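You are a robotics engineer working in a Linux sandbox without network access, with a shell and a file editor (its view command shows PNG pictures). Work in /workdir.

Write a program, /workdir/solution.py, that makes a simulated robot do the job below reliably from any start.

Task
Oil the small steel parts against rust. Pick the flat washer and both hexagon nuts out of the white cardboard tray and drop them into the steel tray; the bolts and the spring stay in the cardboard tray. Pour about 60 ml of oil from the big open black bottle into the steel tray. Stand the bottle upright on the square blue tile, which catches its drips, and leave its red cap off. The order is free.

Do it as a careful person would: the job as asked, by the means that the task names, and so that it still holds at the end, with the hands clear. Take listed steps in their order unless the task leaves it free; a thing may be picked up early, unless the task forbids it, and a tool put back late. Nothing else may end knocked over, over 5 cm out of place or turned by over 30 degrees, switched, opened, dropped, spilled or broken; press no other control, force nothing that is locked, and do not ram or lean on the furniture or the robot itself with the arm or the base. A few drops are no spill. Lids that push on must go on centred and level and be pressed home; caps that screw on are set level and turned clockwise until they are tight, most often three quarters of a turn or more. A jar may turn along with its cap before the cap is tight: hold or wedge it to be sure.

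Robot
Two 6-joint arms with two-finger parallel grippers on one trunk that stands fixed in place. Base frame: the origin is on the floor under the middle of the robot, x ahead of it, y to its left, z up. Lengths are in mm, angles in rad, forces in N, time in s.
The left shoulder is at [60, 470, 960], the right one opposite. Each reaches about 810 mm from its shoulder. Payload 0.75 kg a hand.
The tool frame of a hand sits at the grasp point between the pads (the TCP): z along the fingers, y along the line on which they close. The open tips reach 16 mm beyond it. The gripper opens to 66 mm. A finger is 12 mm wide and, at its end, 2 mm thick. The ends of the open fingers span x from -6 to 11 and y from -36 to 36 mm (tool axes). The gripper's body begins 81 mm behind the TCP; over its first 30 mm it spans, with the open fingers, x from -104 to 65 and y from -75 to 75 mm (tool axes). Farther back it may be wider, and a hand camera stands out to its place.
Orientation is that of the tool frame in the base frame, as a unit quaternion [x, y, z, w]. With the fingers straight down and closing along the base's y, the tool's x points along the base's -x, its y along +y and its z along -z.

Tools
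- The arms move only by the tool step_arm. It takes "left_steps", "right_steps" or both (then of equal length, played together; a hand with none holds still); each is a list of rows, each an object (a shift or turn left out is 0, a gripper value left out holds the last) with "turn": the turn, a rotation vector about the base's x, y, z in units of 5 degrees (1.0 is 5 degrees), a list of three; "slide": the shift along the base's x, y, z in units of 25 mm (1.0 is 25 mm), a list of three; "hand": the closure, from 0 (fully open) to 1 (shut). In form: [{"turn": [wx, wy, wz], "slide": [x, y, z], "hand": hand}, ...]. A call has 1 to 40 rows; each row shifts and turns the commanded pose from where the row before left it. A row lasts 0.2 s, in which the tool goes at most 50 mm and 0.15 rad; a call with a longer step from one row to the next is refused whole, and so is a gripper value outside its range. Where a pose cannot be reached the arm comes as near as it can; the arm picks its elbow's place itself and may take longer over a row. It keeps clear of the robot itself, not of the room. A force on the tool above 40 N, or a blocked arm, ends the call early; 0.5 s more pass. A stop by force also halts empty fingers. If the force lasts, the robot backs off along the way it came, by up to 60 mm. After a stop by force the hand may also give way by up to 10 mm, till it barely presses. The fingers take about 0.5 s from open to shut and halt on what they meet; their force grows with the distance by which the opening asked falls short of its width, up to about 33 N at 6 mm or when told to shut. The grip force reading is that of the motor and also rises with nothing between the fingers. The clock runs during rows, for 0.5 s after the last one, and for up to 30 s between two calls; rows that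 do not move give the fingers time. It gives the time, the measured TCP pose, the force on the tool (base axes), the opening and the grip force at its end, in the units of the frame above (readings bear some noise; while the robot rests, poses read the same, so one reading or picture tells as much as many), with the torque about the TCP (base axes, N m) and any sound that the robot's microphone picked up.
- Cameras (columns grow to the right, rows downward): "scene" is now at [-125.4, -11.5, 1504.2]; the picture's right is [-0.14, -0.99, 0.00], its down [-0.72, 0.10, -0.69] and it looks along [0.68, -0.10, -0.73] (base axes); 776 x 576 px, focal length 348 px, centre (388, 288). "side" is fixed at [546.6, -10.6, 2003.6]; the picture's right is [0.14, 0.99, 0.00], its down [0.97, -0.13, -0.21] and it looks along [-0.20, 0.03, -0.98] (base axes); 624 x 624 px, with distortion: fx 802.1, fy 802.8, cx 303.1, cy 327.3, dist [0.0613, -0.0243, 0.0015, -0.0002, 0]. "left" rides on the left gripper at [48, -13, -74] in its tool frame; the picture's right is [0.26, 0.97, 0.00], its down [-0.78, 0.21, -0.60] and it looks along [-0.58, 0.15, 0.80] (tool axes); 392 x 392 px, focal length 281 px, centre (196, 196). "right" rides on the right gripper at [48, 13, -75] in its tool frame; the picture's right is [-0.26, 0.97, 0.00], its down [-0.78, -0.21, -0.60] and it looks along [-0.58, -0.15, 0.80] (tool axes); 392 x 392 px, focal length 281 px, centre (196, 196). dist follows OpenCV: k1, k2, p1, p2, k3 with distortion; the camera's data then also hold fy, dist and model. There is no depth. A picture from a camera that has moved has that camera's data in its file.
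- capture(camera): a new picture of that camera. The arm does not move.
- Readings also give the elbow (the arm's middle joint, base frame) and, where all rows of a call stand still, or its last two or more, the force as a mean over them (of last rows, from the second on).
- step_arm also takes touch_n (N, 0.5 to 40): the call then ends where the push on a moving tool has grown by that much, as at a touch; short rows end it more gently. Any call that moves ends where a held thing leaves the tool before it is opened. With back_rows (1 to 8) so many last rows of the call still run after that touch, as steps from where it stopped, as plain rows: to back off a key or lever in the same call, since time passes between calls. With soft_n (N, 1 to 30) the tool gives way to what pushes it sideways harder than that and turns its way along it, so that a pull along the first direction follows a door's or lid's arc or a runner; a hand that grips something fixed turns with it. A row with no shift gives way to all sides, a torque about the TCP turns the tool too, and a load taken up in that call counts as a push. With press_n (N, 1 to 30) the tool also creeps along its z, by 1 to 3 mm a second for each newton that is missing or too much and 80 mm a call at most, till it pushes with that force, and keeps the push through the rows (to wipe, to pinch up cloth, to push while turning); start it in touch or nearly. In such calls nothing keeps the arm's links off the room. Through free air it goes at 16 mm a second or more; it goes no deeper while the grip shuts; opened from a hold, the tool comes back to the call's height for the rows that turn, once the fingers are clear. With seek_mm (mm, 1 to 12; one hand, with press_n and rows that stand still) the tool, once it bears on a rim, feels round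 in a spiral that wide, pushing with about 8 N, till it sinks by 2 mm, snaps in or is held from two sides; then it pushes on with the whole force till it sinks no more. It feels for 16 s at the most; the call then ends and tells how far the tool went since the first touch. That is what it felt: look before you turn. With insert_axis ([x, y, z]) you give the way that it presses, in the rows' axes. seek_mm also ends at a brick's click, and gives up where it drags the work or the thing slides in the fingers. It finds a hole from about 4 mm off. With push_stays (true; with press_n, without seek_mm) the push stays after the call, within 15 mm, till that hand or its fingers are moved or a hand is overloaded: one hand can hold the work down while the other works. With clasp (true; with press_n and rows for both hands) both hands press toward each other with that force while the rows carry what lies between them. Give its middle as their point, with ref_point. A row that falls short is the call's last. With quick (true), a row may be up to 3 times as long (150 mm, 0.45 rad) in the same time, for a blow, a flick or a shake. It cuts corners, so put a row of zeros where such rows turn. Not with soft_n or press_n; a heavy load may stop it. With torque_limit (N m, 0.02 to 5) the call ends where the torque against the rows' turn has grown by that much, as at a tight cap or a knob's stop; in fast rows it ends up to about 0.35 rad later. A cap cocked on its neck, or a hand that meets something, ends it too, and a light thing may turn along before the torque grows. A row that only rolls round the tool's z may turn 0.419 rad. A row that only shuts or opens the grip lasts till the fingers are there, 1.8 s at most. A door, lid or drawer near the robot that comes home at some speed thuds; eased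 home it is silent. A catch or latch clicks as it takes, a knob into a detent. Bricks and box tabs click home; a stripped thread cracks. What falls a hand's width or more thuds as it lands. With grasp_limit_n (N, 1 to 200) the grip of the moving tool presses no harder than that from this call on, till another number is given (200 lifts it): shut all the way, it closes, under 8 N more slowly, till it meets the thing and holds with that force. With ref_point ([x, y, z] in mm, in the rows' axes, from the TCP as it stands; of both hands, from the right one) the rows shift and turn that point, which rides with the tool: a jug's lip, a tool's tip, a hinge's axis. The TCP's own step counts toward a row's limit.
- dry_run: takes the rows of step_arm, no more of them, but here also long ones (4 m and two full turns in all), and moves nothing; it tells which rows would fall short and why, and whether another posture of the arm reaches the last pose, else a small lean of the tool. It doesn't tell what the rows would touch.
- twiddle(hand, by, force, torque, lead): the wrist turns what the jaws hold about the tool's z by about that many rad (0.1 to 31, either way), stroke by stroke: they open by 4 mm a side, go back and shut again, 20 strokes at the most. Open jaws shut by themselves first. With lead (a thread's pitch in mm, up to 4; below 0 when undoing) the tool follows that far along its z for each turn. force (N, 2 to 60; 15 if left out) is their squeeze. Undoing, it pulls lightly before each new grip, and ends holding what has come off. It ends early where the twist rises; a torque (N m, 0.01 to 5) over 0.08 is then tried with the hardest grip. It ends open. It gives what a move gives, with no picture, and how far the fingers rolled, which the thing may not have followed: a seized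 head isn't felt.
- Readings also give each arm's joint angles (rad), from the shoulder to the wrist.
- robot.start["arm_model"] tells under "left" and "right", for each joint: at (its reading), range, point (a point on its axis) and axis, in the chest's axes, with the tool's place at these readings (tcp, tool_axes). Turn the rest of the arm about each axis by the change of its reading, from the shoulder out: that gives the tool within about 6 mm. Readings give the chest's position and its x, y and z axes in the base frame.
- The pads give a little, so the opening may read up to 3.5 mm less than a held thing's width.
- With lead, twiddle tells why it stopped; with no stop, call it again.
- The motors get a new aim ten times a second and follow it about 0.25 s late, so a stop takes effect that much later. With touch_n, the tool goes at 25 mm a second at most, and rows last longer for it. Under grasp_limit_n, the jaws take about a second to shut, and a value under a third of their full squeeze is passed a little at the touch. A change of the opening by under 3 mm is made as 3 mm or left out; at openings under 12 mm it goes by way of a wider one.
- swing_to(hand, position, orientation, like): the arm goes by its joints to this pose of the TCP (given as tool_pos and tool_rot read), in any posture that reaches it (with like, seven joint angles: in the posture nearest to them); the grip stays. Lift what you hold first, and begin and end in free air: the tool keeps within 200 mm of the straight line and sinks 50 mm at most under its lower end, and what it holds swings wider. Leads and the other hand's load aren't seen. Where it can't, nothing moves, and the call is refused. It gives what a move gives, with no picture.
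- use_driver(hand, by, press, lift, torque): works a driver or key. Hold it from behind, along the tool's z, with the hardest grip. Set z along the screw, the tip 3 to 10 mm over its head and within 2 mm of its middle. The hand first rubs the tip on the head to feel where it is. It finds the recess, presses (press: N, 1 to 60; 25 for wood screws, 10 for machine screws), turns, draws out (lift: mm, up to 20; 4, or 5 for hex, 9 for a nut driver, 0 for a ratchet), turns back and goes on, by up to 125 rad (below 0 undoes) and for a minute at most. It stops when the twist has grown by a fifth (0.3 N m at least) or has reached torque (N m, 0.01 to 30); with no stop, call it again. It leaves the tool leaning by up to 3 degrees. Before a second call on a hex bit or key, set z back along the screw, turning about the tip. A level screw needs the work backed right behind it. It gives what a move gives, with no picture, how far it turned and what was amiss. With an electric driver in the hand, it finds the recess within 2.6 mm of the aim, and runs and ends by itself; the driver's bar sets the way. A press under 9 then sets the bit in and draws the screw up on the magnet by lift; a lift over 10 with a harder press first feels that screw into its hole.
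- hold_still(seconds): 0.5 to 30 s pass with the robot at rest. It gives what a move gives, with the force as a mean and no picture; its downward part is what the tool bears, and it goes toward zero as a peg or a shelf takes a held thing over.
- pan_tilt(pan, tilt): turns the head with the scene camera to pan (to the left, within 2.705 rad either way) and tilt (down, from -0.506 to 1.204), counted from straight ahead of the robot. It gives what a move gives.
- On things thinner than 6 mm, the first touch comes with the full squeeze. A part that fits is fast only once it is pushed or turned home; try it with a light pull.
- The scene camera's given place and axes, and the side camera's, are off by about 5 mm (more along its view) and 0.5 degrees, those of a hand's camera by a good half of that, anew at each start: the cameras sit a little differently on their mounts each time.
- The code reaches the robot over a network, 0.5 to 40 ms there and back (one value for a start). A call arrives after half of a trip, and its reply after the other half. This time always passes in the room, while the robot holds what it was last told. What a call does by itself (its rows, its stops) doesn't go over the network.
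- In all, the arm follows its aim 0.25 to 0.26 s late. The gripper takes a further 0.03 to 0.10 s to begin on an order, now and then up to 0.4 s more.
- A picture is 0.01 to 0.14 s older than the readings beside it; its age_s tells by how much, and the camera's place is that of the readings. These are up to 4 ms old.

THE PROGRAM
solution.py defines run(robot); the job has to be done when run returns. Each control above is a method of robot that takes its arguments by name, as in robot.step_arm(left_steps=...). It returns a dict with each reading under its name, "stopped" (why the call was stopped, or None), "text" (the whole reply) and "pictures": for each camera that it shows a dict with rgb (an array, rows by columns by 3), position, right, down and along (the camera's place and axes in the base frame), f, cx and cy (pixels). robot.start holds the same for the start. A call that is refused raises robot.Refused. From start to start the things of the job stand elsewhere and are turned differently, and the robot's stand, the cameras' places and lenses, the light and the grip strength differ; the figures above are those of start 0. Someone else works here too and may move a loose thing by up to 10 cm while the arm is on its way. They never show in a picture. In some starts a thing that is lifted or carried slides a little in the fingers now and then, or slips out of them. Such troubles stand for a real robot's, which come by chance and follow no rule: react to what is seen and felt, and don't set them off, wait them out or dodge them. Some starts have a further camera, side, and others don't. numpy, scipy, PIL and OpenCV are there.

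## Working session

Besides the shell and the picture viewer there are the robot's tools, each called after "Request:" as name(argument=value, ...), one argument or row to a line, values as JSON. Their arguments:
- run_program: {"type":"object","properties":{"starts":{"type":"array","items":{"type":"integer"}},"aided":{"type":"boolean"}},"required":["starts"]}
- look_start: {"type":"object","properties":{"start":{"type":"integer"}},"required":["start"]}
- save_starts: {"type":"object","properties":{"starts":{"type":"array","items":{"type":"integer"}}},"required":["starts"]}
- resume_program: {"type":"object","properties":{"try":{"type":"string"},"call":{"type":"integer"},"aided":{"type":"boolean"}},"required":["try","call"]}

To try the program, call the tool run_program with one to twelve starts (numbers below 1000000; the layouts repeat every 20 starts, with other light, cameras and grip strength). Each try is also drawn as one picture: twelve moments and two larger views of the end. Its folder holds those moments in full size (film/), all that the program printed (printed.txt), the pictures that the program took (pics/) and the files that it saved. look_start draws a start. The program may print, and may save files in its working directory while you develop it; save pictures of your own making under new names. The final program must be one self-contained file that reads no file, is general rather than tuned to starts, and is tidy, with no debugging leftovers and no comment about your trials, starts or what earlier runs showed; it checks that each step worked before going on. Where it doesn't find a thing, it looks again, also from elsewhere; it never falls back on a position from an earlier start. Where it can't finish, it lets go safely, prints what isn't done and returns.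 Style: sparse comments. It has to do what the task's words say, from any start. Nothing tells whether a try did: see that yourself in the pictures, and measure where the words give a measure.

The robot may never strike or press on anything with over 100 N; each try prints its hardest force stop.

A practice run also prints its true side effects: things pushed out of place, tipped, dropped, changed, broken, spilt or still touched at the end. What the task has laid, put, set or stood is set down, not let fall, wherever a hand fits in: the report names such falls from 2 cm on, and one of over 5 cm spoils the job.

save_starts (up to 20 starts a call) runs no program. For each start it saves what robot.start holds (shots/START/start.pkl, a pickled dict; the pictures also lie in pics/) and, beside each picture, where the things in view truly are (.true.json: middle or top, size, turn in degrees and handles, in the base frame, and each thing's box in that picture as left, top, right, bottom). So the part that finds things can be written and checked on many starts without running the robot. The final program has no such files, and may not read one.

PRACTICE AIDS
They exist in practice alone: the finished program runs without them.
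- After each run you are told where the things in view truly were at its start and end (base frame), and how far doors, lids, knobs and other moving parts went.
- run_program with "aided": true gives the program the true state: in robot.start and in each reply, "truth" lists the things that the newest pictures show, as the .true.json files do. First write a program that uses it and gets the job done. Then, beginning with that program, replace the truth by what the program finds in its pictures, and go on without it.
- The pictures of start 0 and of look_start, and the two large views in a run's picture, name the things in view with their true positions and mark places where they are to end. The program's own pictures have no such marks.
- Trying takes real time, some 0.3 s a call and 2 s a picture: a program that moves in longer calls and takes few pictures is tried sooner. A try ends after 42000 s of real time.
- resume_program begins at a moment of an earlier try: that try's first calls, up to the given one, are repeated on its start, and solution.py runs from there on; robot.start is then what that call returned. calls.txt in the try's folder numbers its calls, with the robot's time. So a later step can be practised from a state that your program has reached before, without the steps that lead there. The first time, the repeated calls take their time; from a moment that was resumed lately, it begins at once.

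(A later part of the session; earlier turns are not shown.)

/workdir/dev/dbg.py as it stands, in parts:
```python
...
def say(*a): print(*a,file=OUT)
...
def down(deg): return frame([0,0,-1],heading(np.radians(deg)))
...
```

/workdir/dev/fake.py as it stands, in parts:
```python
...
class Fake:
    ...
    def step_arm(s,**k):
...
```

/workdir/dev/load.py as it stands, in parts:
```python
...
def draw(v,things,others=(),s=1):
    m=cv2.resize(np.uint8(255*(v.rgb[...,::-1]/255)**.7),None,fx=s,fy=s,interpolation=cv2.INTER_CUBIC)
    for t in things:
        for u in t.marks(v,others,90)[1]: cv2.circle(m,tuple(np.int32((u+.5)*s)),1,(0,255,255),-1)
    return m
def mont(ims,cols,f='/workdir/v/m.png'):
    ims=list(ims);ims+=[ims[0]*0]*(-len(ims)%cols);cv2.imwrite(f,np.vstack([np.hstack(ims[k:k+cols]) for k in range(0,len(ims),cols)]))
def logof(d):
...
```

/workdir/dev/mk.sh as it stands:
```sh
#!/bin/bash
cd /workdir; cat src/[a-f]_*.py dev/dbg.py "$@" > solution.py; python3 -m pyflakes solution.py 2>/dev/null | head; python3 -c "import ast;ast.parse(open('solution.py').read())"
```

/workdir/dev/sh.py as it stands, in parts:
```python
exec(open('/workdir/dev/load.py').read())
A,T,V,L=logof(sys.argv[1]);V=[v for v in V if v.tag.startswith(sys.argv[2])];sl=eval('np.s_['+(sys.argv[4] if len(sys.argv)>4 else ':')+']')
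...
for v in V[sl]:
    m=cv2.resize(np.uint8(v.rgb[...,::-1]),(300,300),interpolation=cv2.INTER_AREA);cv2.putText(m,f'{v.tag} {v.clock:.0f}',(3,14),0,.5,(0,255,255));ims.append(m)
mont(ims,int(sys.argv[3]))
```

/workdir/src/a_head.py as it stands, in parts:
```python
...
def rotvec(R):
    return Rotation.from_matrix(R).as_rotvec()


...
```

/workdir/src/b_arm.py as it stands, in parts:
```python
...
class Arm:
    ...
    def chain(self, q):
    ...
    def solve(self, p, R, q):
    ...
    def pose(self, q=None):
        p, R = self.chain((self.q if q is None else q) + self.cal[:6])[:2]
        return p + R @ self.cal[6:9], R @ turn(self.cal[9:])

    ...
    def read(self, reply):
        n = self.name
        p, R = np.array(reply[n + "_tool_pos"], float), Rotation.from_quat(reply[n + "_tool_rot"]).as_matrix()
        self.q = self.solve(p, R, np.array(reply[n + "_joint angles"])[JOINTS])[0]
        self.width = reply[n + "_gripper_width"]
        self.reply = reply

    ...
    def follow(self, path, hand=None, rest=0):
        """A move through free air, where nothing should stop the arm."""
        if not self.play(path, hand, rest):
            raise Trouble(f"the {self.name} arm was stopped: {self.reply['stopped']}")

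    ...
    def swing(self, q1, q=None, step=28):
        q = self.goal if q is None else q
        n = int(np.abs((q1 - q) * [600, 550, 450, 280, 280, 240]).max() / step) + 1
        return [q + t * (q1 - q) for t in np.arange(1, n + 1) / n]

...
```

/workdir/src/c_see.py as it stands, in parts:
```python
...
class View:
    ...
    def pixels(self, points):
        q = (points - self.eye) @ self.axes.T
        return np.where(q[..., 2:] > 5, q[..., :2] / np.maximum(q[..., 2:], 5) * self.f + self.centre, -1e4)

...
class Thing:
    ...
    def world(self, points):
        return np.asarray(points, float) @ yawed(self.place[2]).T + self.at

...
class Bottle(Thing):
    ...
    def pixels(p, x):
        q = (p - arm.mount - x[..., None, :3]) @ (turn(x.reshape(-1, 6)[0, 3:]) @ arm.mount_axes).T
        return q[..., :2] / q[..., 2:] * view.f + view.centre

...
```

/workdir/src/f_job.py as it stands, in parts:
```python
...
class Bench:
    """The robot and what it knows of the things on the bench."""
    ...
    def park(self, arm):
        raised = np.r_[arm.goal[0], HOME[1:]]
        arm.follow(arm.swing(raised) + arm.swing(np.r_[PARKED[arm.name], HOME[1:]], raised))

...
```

View /workdir/v/m.png

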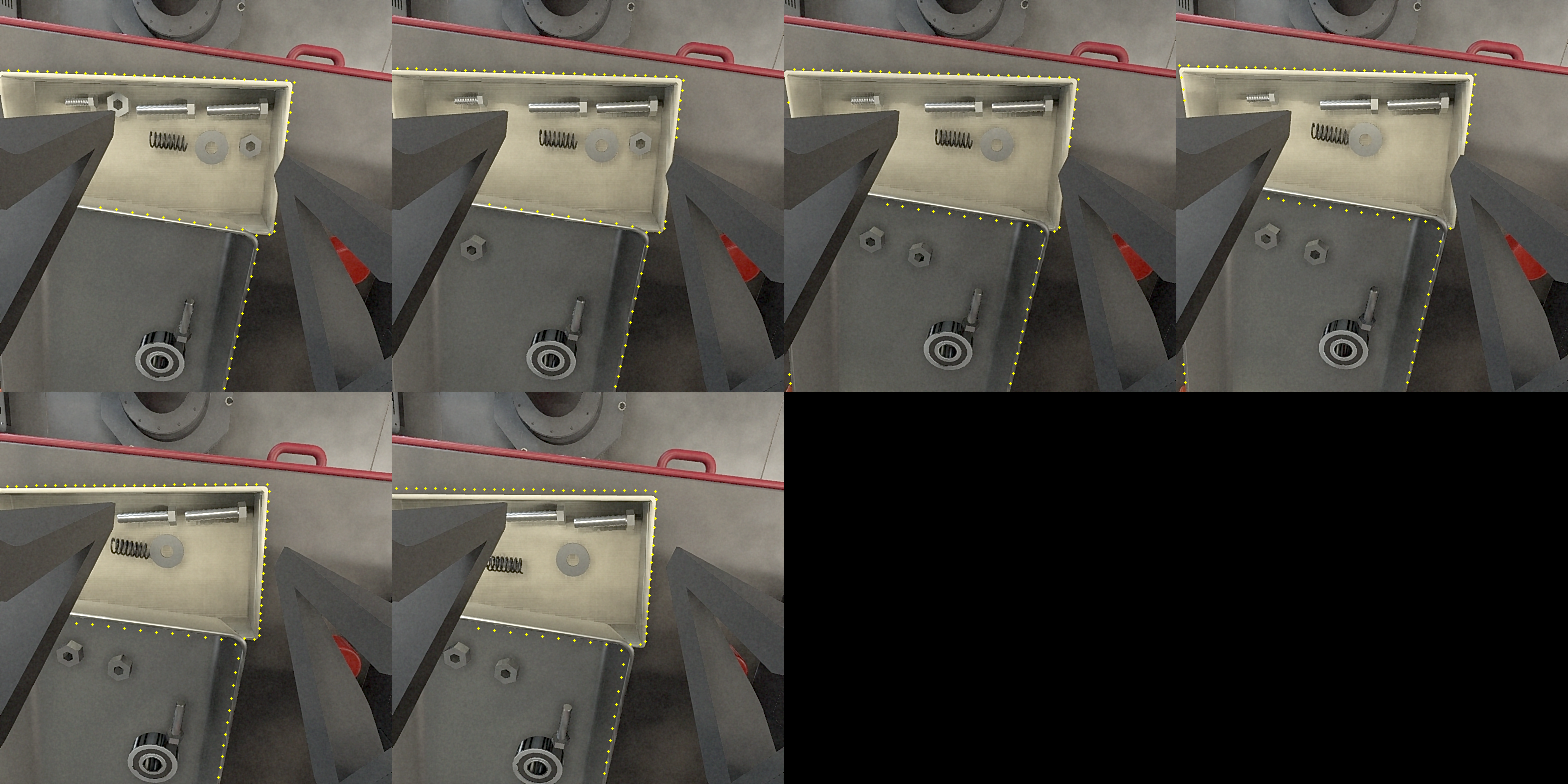

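Request:
run_program(
  starts=[0,3],
  aided=true,
)

```text
start 0: the program ran to its end; ended at 86 s after 65 calls; force stops 0; side effects: none; picture: runs/013_start0/film.png
truly, at the start (base frame, mm): M10 washer middle [370.0, 179.0, 915.0], turned -83.0 degrees; steel parts tray middle [540.0, 130.0, 973.0], turned 180.0 degrees; M10 nut middle [347.0, 101.0, 918.0], turned -85.0 degrees; M10 nut middle [363.0, 209.0, 918.0], turned -86.0 degrees; motor oil bottle middle [543.0, -85.0, 1021.0], turned -148.0 degrees; wall tile middle [367.0, -124.0, 914.0], turned 12.0 degrees; front catch of the bit case middle [417.0, 388.0, 1166.0], turned to -0.0 degrees (shut 0.0, open 80.0); M8 x 40 bolt middle [337.0, 193.0, 921.0], turned -80.0 degrees; M8 x 40 bolt middle [345.0, 139.0, 921.0], turned -80.0 degrees; 30 mm spring middle [369.0, 143.0, 921.0], turned -88.0 degrees; cardboard parts tray middle [380.0, 130.0, 930.0], turned -84.0 degrees; bit case lid middle [500.0, 359.0, 1033.0], turned to -0.0 degrees (shut 0.0, open 88.0); M6 x 20 bolt middle [349.0, 70.0, 920.0], turned -81.0 degrees; M8 x 30 bolt middle [503.0, 179.0, 962.0], turned 177.0 degrees; lid middle [450.0, 310.0, 921.0], turned -180.0 degrees; rear catch of the bit case middle [583.0, 388.0, 1166.0], turned to -0.0 degrees (shut 0.0, open 80.0)
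truly, at the end (base frame, mm): M10 washer middle [370.0, 179.0, 915.0], turned -83.0 degrees; steel parts tray middle [540.0, 130.0, 973.0], turned 180.0 degrees; M10 nut middle [347.0, 101.0, 918.0], turned -85.0 degrees; M10 nut middle [363.0, 209.0, 918.0], turned -86.0 degrees; motor oil bottle middle [543.0, -85.0, 1021.0], turned -148.0 degrees; wall tile middle [367.0, -124.0, 914.0], turned 12.0 degrees; M6 x 20 bolt middle [349.0, 70.0, 920.0], turned -81.0 degrees; M8 x 40 bolt middle [345.0, 139.0, 921.0], turned -80.0 degrees; 30 mm spring middle [369.0, 143.0, 921.0], turned -88.0 degrees; cardboard parts tray middle [380.0, 130.0, 930.0], turned -84.0 degrees; M8 x 40 bolt middle [337.0, 193.0, 921.0], turned -80.0 degrees; M8 x 30 bolt middle [503.0, 179.0, 962.0], turned 177.0 degrees; 42 mm ball bearing middle [547.0, 163.0, 961.0], turned 177.0 degrees; lid middle [450.0, 310.0, 921.0], turned -180.0 degrees; front catch of the bit case middle [417.0, 388.0, 1166.0], turned to -0.0 degrees (shut 0.0, open 80.0); bit case lid middle [500.0, 359.0, 1033.0], turned to -0.0 degrees (shut 0.0, open 88.0)
truly, parts that move: front catch of the bit case turns from 0 (shut) to 80 (open) degrees: -0 at the start, -0 to -0 on the way, -0 at the end; bit case lid turns from 0 (shut) to 88 (open) degrees: -0 at the start, -0 to -0 on the way, -0 at the end; rear catch of the bit case turns from 0 (shut) to 80 (open) degrees: -0 at the start, -0 to -0 on the way, -0 at the end

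start 3: the program ran to its end; ended at 87 s after 65 calls; force stops 0; side effects: none; picture: runs/013_start3/film.png
truly, at the start (base frame, mm): M10 washer middle [320.0, 129.0, 915.0], turned -83.0 degrees; steel parts tray middle [490.0, 80.0, 973.0], turned 180.0 degrees; M10 nut middle [313.0, 159.0, 918.0], turned -86.0 degrees; motor oil bottle middle [511.0, -106.0, 1021.0], turned -72.0 degrees; wall tile middle [346.0, -198.0, 914.0], turned 169.0 degrees; front catch of the bit case middle [367.0, 338.0, 1166.0], turned to -0.0 degrees (shut 0.0, open 80.0); bit case middle [450.0, 374.0, 1052.0], turned -90.0 degrees; oil filter middle [350.0, 590.0, 945.0], turned -180.0 degrees; bit case lid middle [450.0, 309.0, 1033.0], turned to -0.0 degrees (shut 0.0, open 88.0); rear catch of the bit case middle [533.0, 338.0, 1166.0], turned to -0.0 degrees (shut 0.0, open 80.0); planter trough middle [548.0, -470.0, 985.0], turned -90.0 degrees; threadlock bottle middle [350.0, 700.0, 945.0], turned -180.0 degrees; lid middle [400.0, 260.0, 921.0], turned -180.0 degrees; brake pad middle [470.0, 647.0, 915.0], turned -180.0 degrees; M8 x 30 bolt middle [453.0, 129.0, 962.0], turned 177.0 degrees; grease tin middle [350.0, 850.0, 957.0], turned -180.0 degrees
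truly, at the end (base frame, mm): M10 washer middle [320.0, 129.0, 915.0], turned -83.0 degrees; steel parts tray middle [490.0, 80.0, 973.0], turned 180.0 degrees; M10 nut middle [313.0, 159.0, 918.0], turned -86.0 degrees; motor oil bottle middle [511.0, -106.0, 1021.0], turned -72.0 degrees; wall tile middle [346.0, -198.0, 914.0], turned 169.0 degrees; M8 x 40 bolt middle [295.0, 89.0, 921.0], turned -80.0 degrees; 30 mm spring middle [319.0, 93.0, 921.0], turned -88.0 degrees; cardboard parts tray middle [330.0, 80.0, 930.0], turned -84.0 degrees; M8 x 30 bolt middle [453.0, 129.0, 962.0], turned 177.0 degrees; 42 mm ball bearing middle [497.0, 113.0, 961.0], turned 177.0 degrees; lid middle [400.0, 260.0, 921.0], turned -180.0 degrees; bit case lid middle [450.0, 309.0, 1033.0], turned to -0.0 degrees (shut 0.0, open 88.0); front catch of the bit case middle [367.0, 338.0, 1166.0], turned to -0.0 degrees (shut 0.0, open 80.0); planter trough middle [548.0, -470.0, 985.0], turned -90.0 degrees; bit case middle [450.0, 374.0, 1052.0], turned -90.0 degrees; stickered bench drawer middle [435.0, 220.0, 775.0], slid to 0.0 (shut 0.0, open 416.0)
truly, parts that move: front catch of the bit case turns from 0 (shut) to 80 (open) degrees: -0 at the start, -0 to -0 on the way, -0 at the end; bit case lid turns from 0 (shut) to 88 (open) degrees: -0 at the start, -0 to -0 on the way, -0 at the end; rear catch of the bit case turns from 0 (shut) to 80 (open) degrees: -0 at the start, -0 to -0 on the way, -0 at the end; stickered bench drawer slides from 0 (shut) to 416 (open) mm: 0 at the start, 0 to 0 on the way, 0 at the end
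```

```bash
cd /workdir && python3 - <<'E'
exec(open('/workdir/dev/load.py').read())
A,T,V,L=logof('012_start0');V=[v for v in V if v.tag=='parts' and 103<v.clock<147]
ims=[]
for v in V:
    m=draw(v,T[2:3],T);cv2.putText(m,f'{v.clock:.0f}',(3,14),0,.5,(0,255,255))
    for u in v.pixels(T[2].world([[7*-1,-33,57]]))[:]: cv2.circle(m,tuple(np.int32(u)),3,(0,0,255),-1)
    ims.append(m)
import matplotlib;matplotlib.use('Agg');import matplotlib.pyplot as P
f,ax=P.subplots(2,6,figsize=(15.68,5.5),dpi=100)
for i,s in enumerate((0,3)):
    D=np.load(f'/workdir/runs/013_start{s}/hy.npy')*1000
    for j in range(6):
        ax[i,j].plot(D[:42,j],D[:42,6+j],'.-',ms=3);ax[i,j].plot(D[:42,j],D[:42,12+j],'r.',ms=2);ax[i,j].plot(D[42:,j],D[42:,6+j],'go',ms=4);ax[i,j].set_title(f'band {D[0,18+j]:.1f}');ax[i,j].grid()
f.tight_layout();f.savefig('/workdir/v/h.png')
mont(ims,4);cv2.imwrite('/workdir/v/m.png',np.vstack([cv2.imread('/workdir/v/m.png'),cv2.imread('/workdir/v/h.png')]))
E
```

```text
Traceback (most recent call last):
  File "<stdin>", line 8, in <module>
ModuleNotFoundError: No module named 'matplotlib'
```

View /workdir/v/m.png

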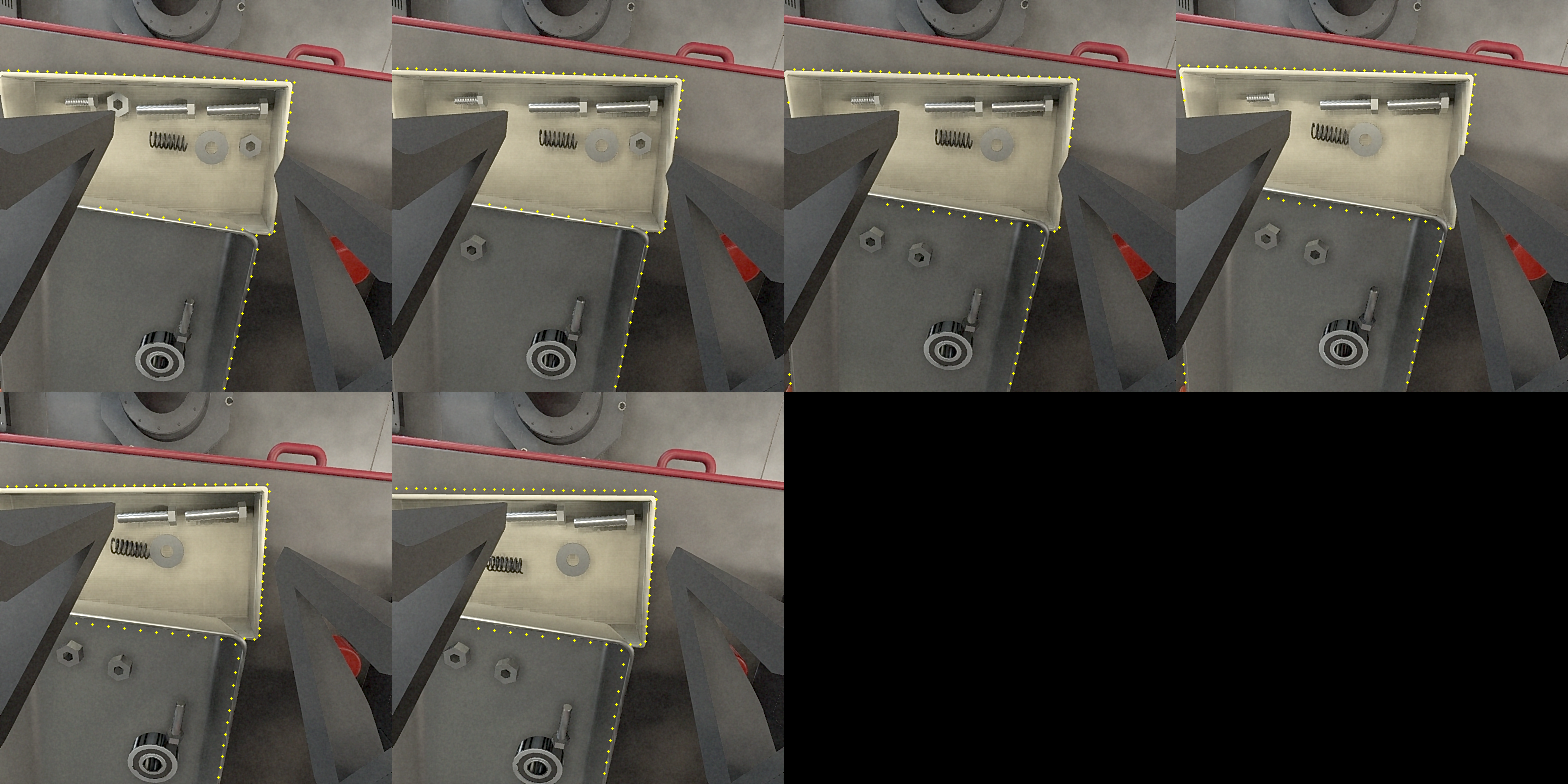

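```bash
cd /workdir && cat >> dev/load.py <<'E'
def plot(series,w=392,h=260,title=''):
    m=np.full((h,w,3),255,np.uint8);X=np.concatenate([s[0] for s in series]);Y=np.concatenate([s[1] for s in series])
    x0,x1,y0,y1=X.min(),X.max()+1e-9,Y.min(),Y.max()+1e-9
    px=lambda x,y:np.int32(np.column_stack([25+(np.asarray(x)-x0)/(x1-x0)*(w-35),h-20-(np.asarray(y)-y0)/(y1-y0)*(h-40)]))
    for lo,hi,k in((x0,x1,0),(y0,y1,1)):
        st=10**np.floor(np.log10((hi-lo)/2));st*=1 if (hi-lo)/st<8 else 2 if (hi-lo)/st<14 else 5
        for t in np.arange(np.ceil(lo/st)*st,hi,st):
            p=px([t,t],[y0,y1]) if k==0 else px([x0,x1],[t,t]);cv2.line(m,tuple(p[0]),tuple(p[1]),(220,220,220));cv2.putText(m,f'{t:g}',tuple(p[0]+([-8,14] if k==0 else [-24,4])),0,.35,(0,0,0))
    for x,y,c,line in series:
        p=px(x,y)
        if line: cv2.polylines(m,[p],False,c,1,cv2.LINE_AA)
        for u in p: cv2.circle(m,tuple(u),2,c,-1)
    cv2.putText(m,title,(30,13),0,.45,(0,0,0));return m
E
python3 - <<'E'
exec(open('/workdir/dev/load.py').read())
A,T,V,L=logof('012_start0');V=[v for v in V if v.tag=='parts' and 103<v.clock<147]
ims=[]
for v in V[1:]:
    m=draw(v,T[2:3],T);cv2.putText(m,f'{v.clock:.0f}',(3,14),0,.5,(0,255,255));ims.append(m)
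mont(ims,4);P=[]
for s in(0,3):
    D=np.load(f'/workdir/runs/013_start{s}/hy.npy')*1000
    for j in range(6): P.append(plot([(D[:42,j],D[:42,6+j],(200,0,0),1),(D[:42,j],D[:42,12+j],(0,0,255),0),(D[42:,j],D[42:,6+j],(0,160,0),0)],title=f's{s} j{j} band {D[0,18+j]:.1f}'))
mont(P,4,'/workdir/v/h.png');cv2.imwrite('/workdir/v/m.png',np.vstack([cv2.imread('/workdir/v/m.png'),cv2.imread('/workdir/v/h.png')]))
E
```

```text
(no output)
```

View /workdir/v/m.png

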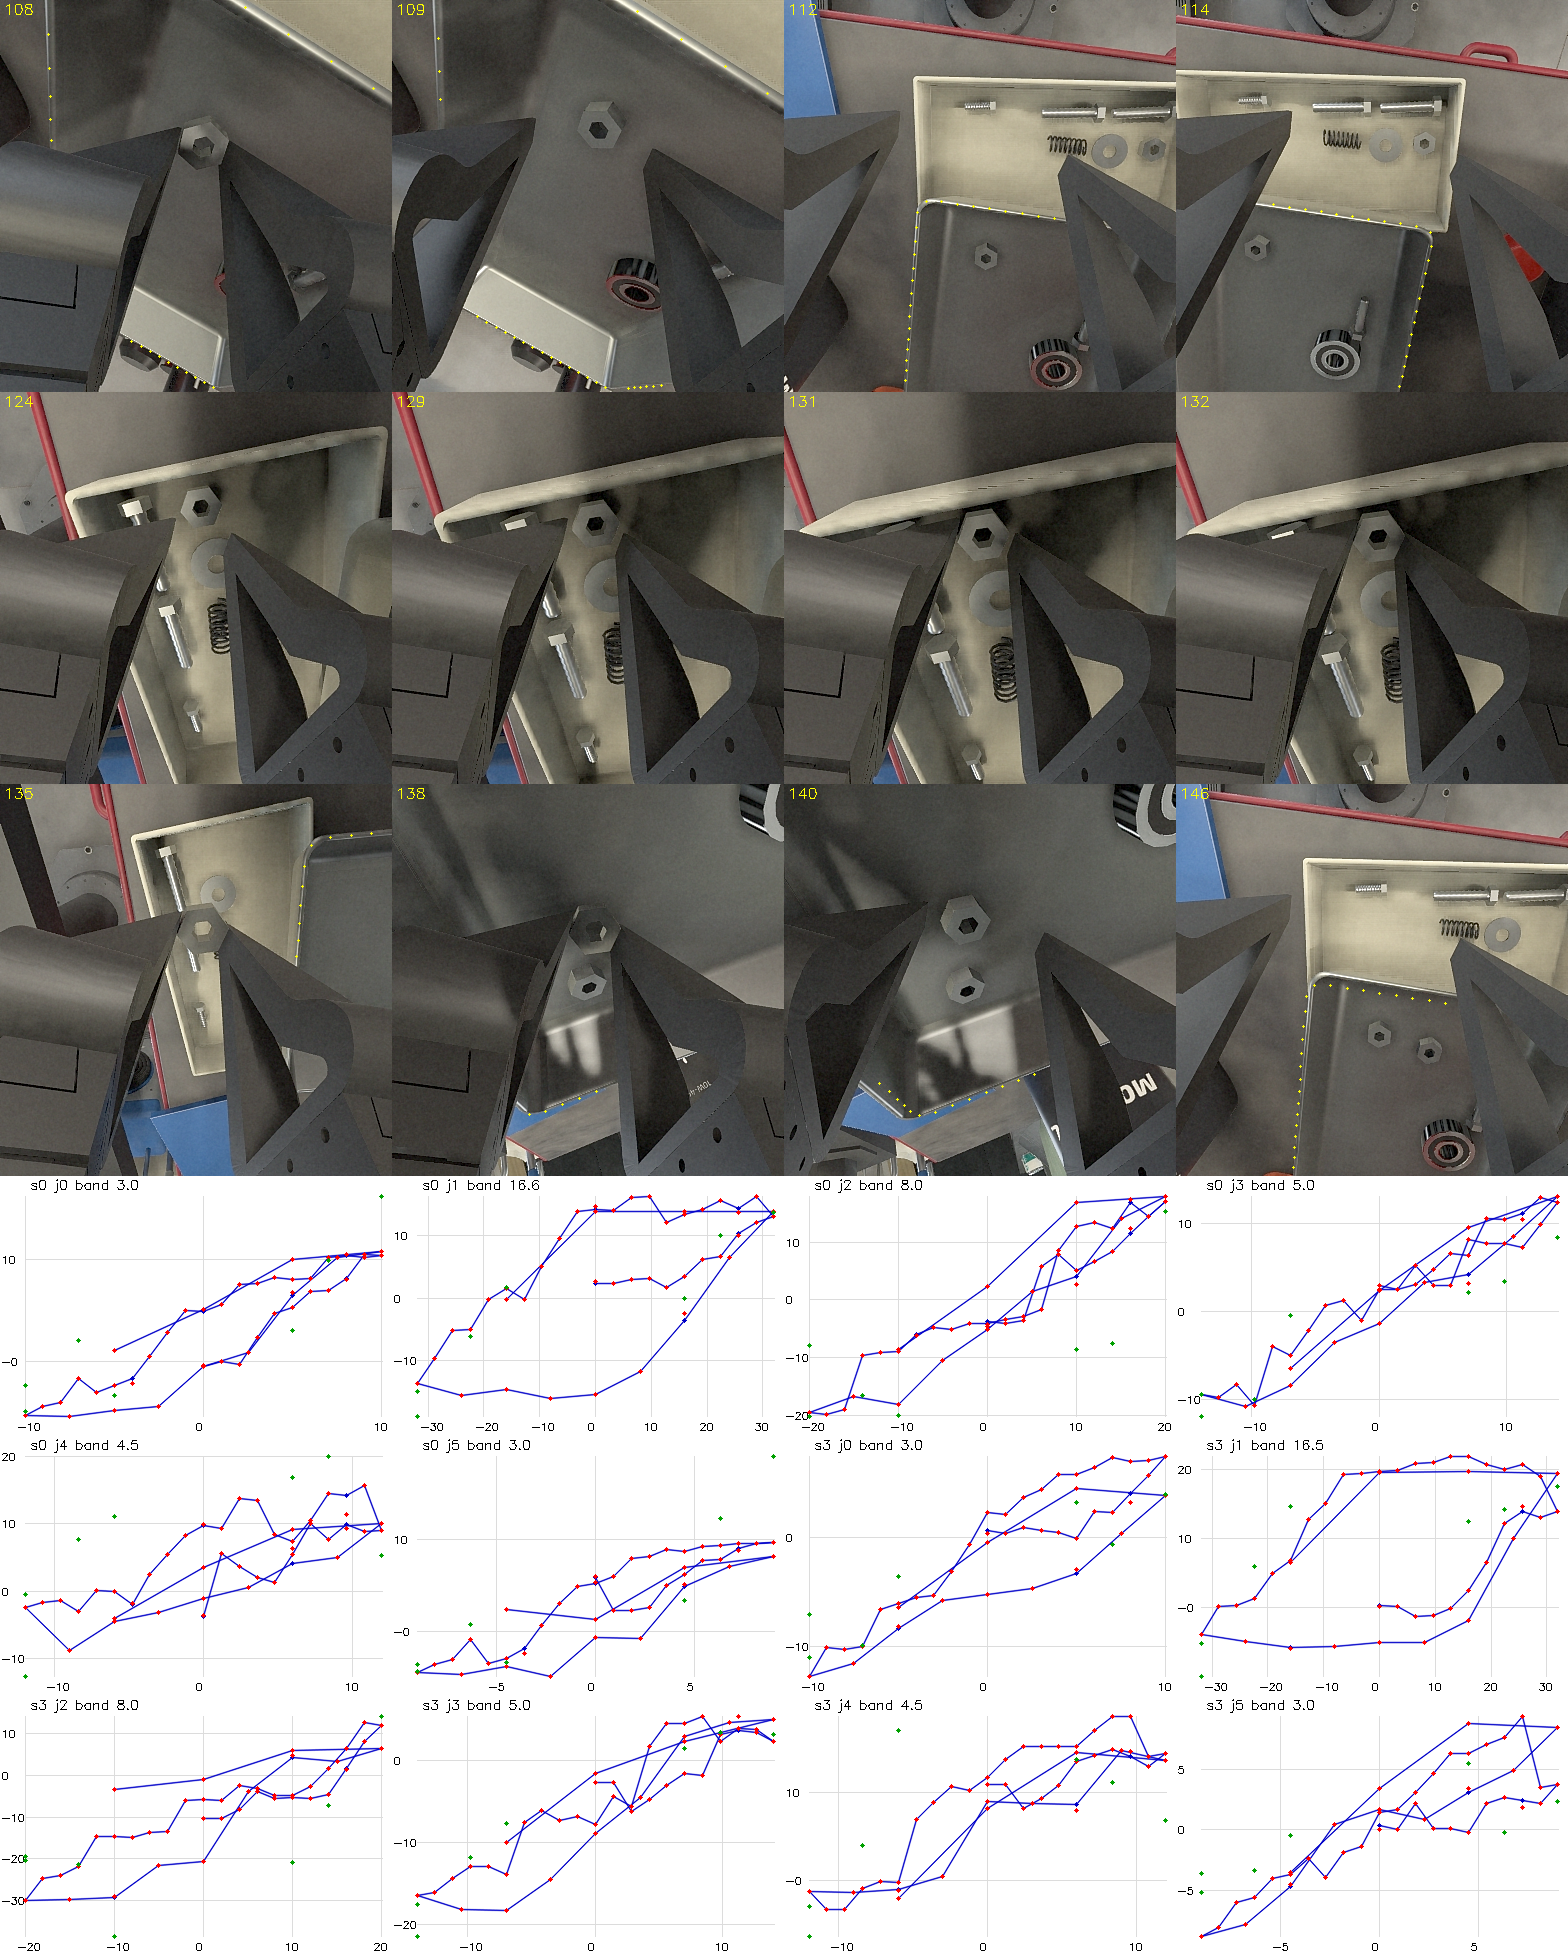

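```bash
cd /workdir && cat > dev/e9.py <<'E'
def run(robot):
    b=Bench(robot);l=b.left;D=[]
    try:
        b.park(l)
        l.follow(l.swing(np.array([1.1,0.1,1.5,0.0,1.5,0.8])),rest=1)
        l.follow(l.line(np.array([280,90,1065.]),down(180)),rest=1)
        P,R=l.chain(l.aim)[:2];p0=l.pose()[0];R0=l.pose()[1];C=np.zeros(3)
        seq=[([0,0,0],1)]*4+[([0,.01,0],1)]*6+[([0,1,0],1)]*8+[([0,-1,0],1)]*8+[([0,0,-1],1)]*14+[([0,0,-1],4)]*5+[([0,0,0],1)]*2+[([0,0,1],4)]*8
        for d,n in seq:
            C=C+np.array(d)*n;l.read(robot.step_arm(left_steps=[{'slide':(np.array(d)/25).tolist()}]*n+[{}]*2))
            aim=l.solve(P+C,R,l.q)[0];p,Q,pts,ax=l.chain(l.q);J=np.vstack([np.cross(ax,p-pts).T/1000,ax.T]);tau=J.T@np.r_[l.reply['left_force'],l.reply['left_torque']]
            say(C,p-p0-C,np.degrees(rotvec(Q@R0.T)),'|',(aim-l.q)*1000,'|',np.round(tau,2).tolist())
        say(l.reply['text'])
    finally: pass
E
dev/mk.sh dev/e9.py
```

```text
(no output)
```

Request:
run_program(
  starts=[0],
  aided=true,
)

```text
start 0: the program ran to its end; ended at 77 s after 58 calls; force stops 0; side effects: none; picture: runs/014_start0/film.png
truly, at the start (base frame, mm): M10 washer middle [370.0, 179.0, 915.0], turned -83.0 degrees; steel parts tray middle [540.0, 130.0, 973.0], turned 180.0 degrees; M10 nut middle [347.0, 101.0, 918.0], turned -85.0 degrees; M10 nut middle [363.0, 209.0, 918.0], turned -86.0 degrees; motor oil bottle middle [543.0, -85.0, 1021.0], turned -148.0 degrees; wall tile middle [367.0, -124.0, 914.0], turned 12.0 degrees; front catch of the bit case middle [417.0, 388.0, 1166.0], turned to -0.0 degrees (shut 0.0, open 80.0); M8 x 40 bolt middle [337.0, 193.0, 921.0], turned -80.0 degrees; M8 x 40 bolt middle [345.0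, 139.0, 921.0], turned -80.0 degrees; 30 mm spring middle [369.0, 143.0, 921.0], turned -88.0 degrees; cardboard parts tray middle [380.0, 130.0, 930.0], turned -84.0 degrees; bit case lid middle [500.0, 359.0, 1033.0], turned to -0.0 degrees (shut 0.0, open 88.0); M6 x 20 bolt middle [349.0, 70.0, 920.0], turned -81.0 degrees; M8 x 30 bolt middle [503.0, 179.0, 962.0], turned 177.0 degrees; lid middle [450.0, 310.0, 921.0], turned -180.0 degrees; rear catch of the bit case middle [583.0, 388.0, 1166.0], turned to -0.0 degrees (shut 0.0, open 80.0)
truly, at the end (base frame, mm): M10 washer middle [370.0, 179.0, 915.0], turned -83.0 degrees; steel parts tray middle [540.0, 130.0, 973.0], turned 180.0 degrees; M10 nut middle [347.0, 101.0, 918.0], turned -85.0 degrees; M10 nut middle [363.0, 209.0, 918.0], turned -86.0 degrees; motor oil bottle middle [543.0, -85.0, 1021.0], turned -148.0 degrees; wall tile middle [367.0, -124.0, 914.0], turned 12.0 degrees; M6 x 20 bolt middle [349.0, 70.0, 920.0], turned -81.0 degrees; M8 x 40 bolt middle [345.0, 139.0, 921.0], turned -80.0 degrees; 30 mm spring middle [369.0, 143.0, 921.0], turned -88.0 degrees; cardboard parts tray middle [380.0, 130.0, 930.0], turned -84.0 degrees; M8 x 40 bolt middle [337.0, 193.0, 921.0], turned -80.0 degrees; M8 x 30 bolt middle [503.0, 179.0, 962.0], turned 177.0 degrees; 42 mm ball bearing middle [547.0, 163.0, 961.0], turned 177.0 degrees; lid middle [450.0, 310.0, 921.0], turned -180.0 degrees; front catch of the bit case middle [417.0, 388.0, 1166.0], turned to -0.0 degrees (shut 0.0, open 80.0); bit case lid middle [500.0, 359.0, 1033.0], turned to -0.0 degrees (shut 0.0, open 88.0)
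truly, parts that move: front catch of the bit case turns from 0 (shut) to 80 (open) degrees: -0 at the start, -0 to -0 on the way, -0 at the end; bit case lid turns from 0 (shut) to 88 (open) degrees: -0 at the start, -0 to -0 on the way, -0 at the end; rear catch of the bit case turns from 0 (shut) to 80 (open) degrees: -0 at the start, -0 to -0 on the way, -0 at the end
```

```bash
cd /workdir && cut -c1-170 runs/014_start0/out.txt
```

```text
[0. 0. 0.] [-0.   0.1 -0. ] [ 0.  0. -0.] | [ -0.4  -0.8 -23.9   0.   10.1   8.4] | [0.15, 1.84, 5.2, 0.16, 3.07, -0.06]
[0. 0. 0.] [-0.   0.1 -0. ] [ 0.  0. -0.] | [ -0.4  -0.8 -23.9   0.   10.1   8.4] | [0.42, 1.86, 5.15, 0.25, 3.01, -0.01]
[0. 0. 0.] [-0.   0.1 -0. ] [ 0.  0. -0.] | [ -0.4  -0.8 -23.9   0.   10.1   8.4] | [0.3, 1.72, 5.27, 0.18, 3.19, -0.06]
[0. 0. 0.] [-0.   0.1 -0. ] [ 0.  0. -0.] | [ -0.4  -0.8 -23.9   0.   10.1   8.4] | [0.13, 1.9, 5.22, 0.12, 3.08, -0.05]
[0. 0. 0.] [-0.   0.1 -0. ] [ 0.  0. -0.] | [ -0.4  -0.9 -23.8   0.   10.1   8.4] | [0.16, 1.49, 4.94, 0.11, 3.05, -0.04]
[0. 0. 0.] [-0.   0.1 -0. ] [ 0.  0. -0.] | [ -0.5  -0.9 -23.8   0.   10.1   8.4] | [0.2, 1.79, 5.24, 0.16, 3.12, -0.04]
[0. 0. 0.] [-0.   0.1 -0. ] [ 0.  0. -0.] | [ -0.5  -1.  -23.7   0.   10.1   8.4] | [0.73, 1.75, 5.06, 0.37, 3.01, -0.1]
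[0. 0. 0.] [-0.   0.1 -0. ] [ 0.  0. -0.] | [ -0.5  -1.  -23.7   0.   10.1   8.4] | [0.05, 1.87, 5.19, 0.08, 3.03, -0.03]
[0.  0.1 0. ] [-0.   0.1 -0. ] [ 0.  0. -0.] | [ -0.5  -1.  -23.6   0.   10.1   8.3] | [0.13, 1.89, 5.25, 0.12, 3.06, -0.06]
[0.  0.1 0. ] [-0.  0. -0.] [ 0.  0. -0.] | [ -0.5  -1.1 -23.6   0.   10.1   8.3] | [0.5, 1.66, 5.13, 0.28, 3.13, -0.06]
[0.  1.1 0. ] [-0.1 -0.8  0. ] [0.1 0.1 0.1] | [ -1.3  -5.7 -16.7  -0.7   5.2   5.4] | [0.2, 1.5, 4.15, 0.14, 2.39, -0.06]
[0.  2.1 0. ] [ 0.  -1.8  0. ] [0.1 0.1 0.1] | [ -2.2  -9.3 -11.5  -0.7   3.5   4.5] | [0.28, -0.05, 0.78, 0.24, 0.6, -0.02]
[0.  3.1 0. ] [ 0.1 -2.8  0. ] [0.1 0.1 0.1] | [ -3.2 -12.9  -6.3  -0.7   1.9   3.5] | [0.46, -1.32, -1.76, 0.33, -0.72, -0.0]
[0.  4.1 0. ] [-0.  -3.3 -1.6] [0.2 0.2 0.1] | [ -3.7 -15.8  -7.3  -1.4   3.2   3. ] | [0.31, -0.0, -0.71, 0.25, -0.59, -0.02]
[0.  5.1 0. ] [ 0.8 -3.6 -1.6] [0.3 0.2 0.2] | [ -2.9 -19.7  -1.7  -0.4  -0.3   1.8] | [0.09, -1.44, -3.59, 0.14, -2.03, -0.0]
[0.  6.1 0. ] [ 0.9 -3.6 -3.2] [0.6 0.5 0.3] | [ -2.1 -23.5  -1.6  -1.8  -2.1   0.5] | [0.44, -0.89, -3.11, 0.35, -2.0, 0.08]
[0.  7.1 0. ] [ 0.8 -3.5 -5.5] [0.8 0.6 0.3] | [ -2.3 -25.5  -6.4  -1.5   0.3   0.4] | [0.14, -1.1, -4.69, 0.18, -3.01, 0.0]
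[0.  8.1 0. ] [ 0.8 -4.5 -5.5] [0.8 0.6 0.3] | [ -3.5 -28.9  -1.6  -1.4  -1.2  -0.8] | [0.26, -0.71, -4.36, 0.28, -2.96, 0.05]
[0.  7.1 0. ] [ 0.8 -3.5 -5.5] [0.8 0.6 0.3] | [ -2.3 -25.5  -6.4  -1.5   0.3   0.4] | [0.62, -0.4, -2.83, 0.37, -1.94, -0.01]
[0.  6.1 0. ] [ 0.8 -2.5 -5.5] [0.8 0.6 0.3] | [ -1.1 -22.2 -11.2  -1.5   1.8   1.6] | [0.32, 0.91, -0.27, 0.29, -0.68, -0.0]
[0.  5.1 0. ] [ 0.8 -1.5 -5.5] [0.8 0.6 0.3] | [  0.  -18.9 -16.   -1.5   3.3   2.7] | [-0.41, 1.64, 2.34, -0.06, 0.98, 0.02]
[0.  4.1 0. ] [ 0.8 -0.7 -5. ] [0.7 0.6 0.3] | [  1.4 -15.  -20.   -2.5   5.    4. ] | [-0.33, 2.27, 3.87, -0.04, 1.79, -0.01]
[0.  3.1 0. ] [ 0.8  0.3 -5. ] [0.7 0.6 0.3] | [  2.6 -11.7 -24.9  -2.5   6.6   5.2] | [-0.37, 2.46, 3.93, -0.13, 1.75, -0.04]
[0.  2.1 0. ] [ 1.1  0.2 -2.6] [0.5 0.3 0.3] | [  2.4  -9.2 -20.3  -1.1   5.1   5.1] | [-0.39, 1.97, 4.39, -0.15, 2.31, -0.06]
[0.  1.1 0. ] [ 1.3  0.7 -1.4] [0.3 0.2 0.3] | [  3.1  -6.3 -20.6  -0.4   5.1   5.8] | [-0.14, 2.02, 4.43, -0.04, 2.32, -0.07]
[0.  0.1 0. ] [ 0.9  0.8 -0.1] [0.  0.2 0.3] | [  3.8  -1.6 -23.1  -3.5   8.1   6.2] | [-0.18, 1.64, 4.9, -0.03, 2.93, -0.04]
[ 0.   0.1 -1. ] [0.6 0.7 0.9] [0.  0.2 0.3] | [  3.1  -1.9 -19.3  -3.5   4.7   5.5] | [-0.18, 0.99, 3.73, -0.01, 2.6, -0.05]
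[ 0.   0.1 -2. ] [0.6 0.7 1.9] [0.  0.2 0.3] | [  3.1  -2.4 -15.2  -3.5   1.1   5.4] | [-0.64, 1.02, 3.59, -0.25, 2.49, -0.06]
[ 0.   0.1 -3. ] [0.5 0.3 2.9] [0.  0.2 0.3] | [ 2.4 -4.  -9.5 -3.5 -3.1  4.7] | [-0.23, 0.14, 1.63, -0.05, 1.53, -0.02]
[ 0.   0.1 -4. ] [ 0.9 -0.5  4.2] [-0.1  0.   0.3] | [ 1.2 -5.2 -3.3 -1.  -4.2  3.7] | [-0.18, -1.91, -2.36, -0.0, -0.65, -0.05]
[ 0.   0.1 -5. ] [ 0.9 -0.8  4.2] [-0.1  0.   0.3] | [ 0.8 -6.3 -1.8 -1.  -4.7  3.4] | [-0.41, -2.1, -2.55, -0.07, -0.69, -0.01]
[ 0.   0.1 -6. ] [ 1.  -0.7  3.3] [-0.2  0.   0.3] | [ 1.6 -4.4 -7.5 -2.   0.9  4.1] | [0.07, -1.73, -1.95, 0.11, -0.42, -0.02]
[ 0.   0.1 -7. ] [ 1.3 -1.1  3.5] [-0.2  0.   0.3] | [ 1.7 -6.5 -3.8 -2.  -0.8  4.2] | [-0.2, -2.01, -2.46, 0.01, -0.67, -0.01]
[ 0.   0.1 -8. ] [ 1.  -1.   2.9] [-0.1  0.   0.3] | [ 0.8 -6.7 -5.5 -1.  -0.6  3.4] | [-0.22, -1.97, -2.81, 0.03, -0.99, -0.01]
[ 0.   0.1 -9. ] [ 1.1 -0.8  2.7] [-0.1  0.   0.3] | [ 1.2 -6.2 -6.8 -1.   0.3  3.9] | [0.09, -1.86, -2.91, 0.11, -1.13, 0.01]
[  0.    0.1 -10. ] [ 1.3 -1.2  3.5] [-0.1  0.   0.3] | [ 1.1 -8.3 -1.2 -1.  -3.3  3.8] | [-0.02, -2.59, -2.87, 0.15, -0.67, 0.03]
[  0.    0.1 -11. ] [ 1.2 -1.   2.9] [-0.1  0.   0.3] | [ 1.2 -7.3 -4.7 -1.  -0.9  3.8] | [-0.39, -2.03, -2.79, -0.05, -0.91, 0.0]
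[  0.    0.1 -12. ] [ 1.3 -0.9  1.4] [-0.1  0.   0.3] | [  1.5  -6.7 -10.5  -1.    4.4   4.2] | [-0.21, -1.79, -2.76, 0.03, -1.05, -0.01]
[  0.    0.1 -13. ] [ 0.8 -0.6  0.8] [0.  0.1 0.3] | [  1.2  -6.8 -12.4  -1.7   3.6   3.8] | [-0.2, -1.4, -2.73, 0.0, -1.22, -0.02]
[  0.    0.1 -14. ] [ 1.  -0.9  1.3] [-0.1  0.   0.3] | [  0.9  -6.3 -11.5  -1.    4.9   3.6] | [-0.3, -1.81, -2.97, -0.06, -1.18, -0.02]
[  0.    0.1 -18. ] [ 1.4 -1.1  2.3] [-0.1  0.   0.3] | [ 1.5 -8.2 -5.4 -1.   0.7  4.1] | [0.21, -1.55, -2.77, 0.21, -1.16, 0.0]
[  0.    0.1 -22. ] [ 1.3 -1.6  1.5] [-0.1  0.   0.3] | [ 0.7 -9.7 -5.8 -1.   2.7  3.4] | [-0.26, -1.5, -2.3, 0.03, -0.87, 0.02]
[  0.    0.1 -26. ] [ 1.2 -1.2  0.7] [0.  0.2 0.3] | [  2.1 -11.1  -6.3  -3.5   0.9   4.7] | [0.13, -1.05, -0.59, 0.19, 0.31, -0.02]
[  0.    0.1 -30. ] [ 1.1 -1.2  0.9] [0.  0.2 0.3] | [  1.9 -11.2  -5.6  -3.5   0.2   4.6] | [0.07, -2.1, -3.17, 0.15, -1.16, -0.02]
[  0.    0.1 -34. ] [ 1.5 -1.3  0.9] [0.  0.2 0.3] | [  2.5 -12.5  -3.6  -3.5  -0.4   5.3] | [-0.59, -1.65, -2.81, -0.2, -1.1, -0.04]
[  0.    0.1 -34. ] [ 1.5 -1.3  0.9] [0.  0.2 0.3] | [  2.5 -12.5  -3.6  -3.5  -0.4   5.3] | [0.18, -1.89, -2.54, 0.14, -0.73, -0.02]
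[  0.    0.1 -34. ] [ 1.5 -1.3  0.9] [0.  0.2 0.3] | [  2.5 -12.5  -3.6  -3.5  -0.4   5.3] | [-0.27, -2.01, -2.98, 0.01, -1.06, -0.03]
[  0.    0.1 -30. ] [ 0.6 -0.3 -1.7] [0.3 0.2 0.3] | [  0.6 -11.2 -14.3  -0.5   3.7   3.4] | [-0.3, 2.08, 4.69, -0.02, 2.36, 0.02]
[  0.    0.1 -26. ] [ 0.3  0.2 -3.2] [0.5 0.3 0.3] | [  0.9 -10.6 -20.2  -1.2   6.3   3.7] | [-0.09, 2.09, 4.25, 0.02, 2.04, 0.01]
[  0.    0.1 -22. ] [ 0.8 -0.4 -2.3] [0.3 0.2 0.3] | [  0.8 -11.  -16.5  -0.5   5.8   3.6] | [0.1, 1.71, 4.43, 0.13, 2.42, 0.01]
[  0.    0.1 -18. ] [ 0.8 -0.9  0. ] [0.1 0.1 0.3] | [  0.4  -9.3 -11.4  -0.7   3.4   3.1] | [0.15, 0.68, 3.06, 0.16, 2.02, 0.01]
[  0.    0.1 -14. ] [ 0.8 -0.2 -1.7] [0.2 0.2 0.3] | [  1.5  -8.3 -18.5  -1.5   6.8   4.3] | [-0.45, 2.18, 4.84, -0.14, 2.48, -0.01]
[  0.    0.1 -10. ] [ 0.7 -0.1 -0.1] [0.1 0.1 0.3] | [  1.1  -5.8 -16.9  -0.7   5.4   3.8] | [0.34, 1.69, 4.82, 0.2, 2.81, -0.0]
[ 0.   0.1 -6. ] [ 0.5 -0.3 -0.4] [0.1 0.1 0.3] | [  0.5  -5.6 -18.2  -0.7   6.5   3.2] | [-0.19, 1.96, 5.15, -0.06, 2.93, -0.02]
[ 0.   0.1 -2. ] [ 1.  -0.6  1.7] [0.  0.  0.3] | [  0.8  -5.9 -10.7   0.    2.1   3.5] | [0.24, 0.77, 3.05, 0.21, 1.92, 0.03]
clock: 77.2
left_tool_pos: [278.6, 89.2, 1065.0]
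left_tool_rot: [-0.001, 1.0, -0.003, -0.003]
left_force: [-6.0, 9.2, -5.0]
left_mean force: [-7.11, 11.69, -6.76]
left_torque: [-0.29, -0.05, 0.03]
left_gripper_width: 66.1
left_finger_force: 0.0
left_joint angles: [1.045, 0.281, 0.0, 1.18, 0.01, 1.679, 1.047]
left_elbow: [129.9, 348.2, 1232.2]
right_tool_pos: [300.0, -470.0, 1157.5]
right_tool_rot: [0.001, 1.0, -0.001, -0.004]
right_force: [-0.7, -0.9, -2.2]
right_mean force: [-1.12, -0.52, -2.14]
right_torque: [0.05, -0.33, 0.05]
right_gripper_width: 66.1
right_finger_force: 0.0
right_joint angles: [0.002, -0.337, 0.0, 1.588, -0.002, 1.901, 0.002]
right_elbow: [17.1, -470.0, 1262.9]
left joints allow a turn about the tool's z of: [4.014, -1.92]
chest position: [0.1, -0.0, 960.0]
chest axes: [[1.0, 0.0, 0.0], [0.0, 1.0, 0.0], [0.0, 0.0, 1.0]]
head pan, tilt: [-0.14, 0.813]
```

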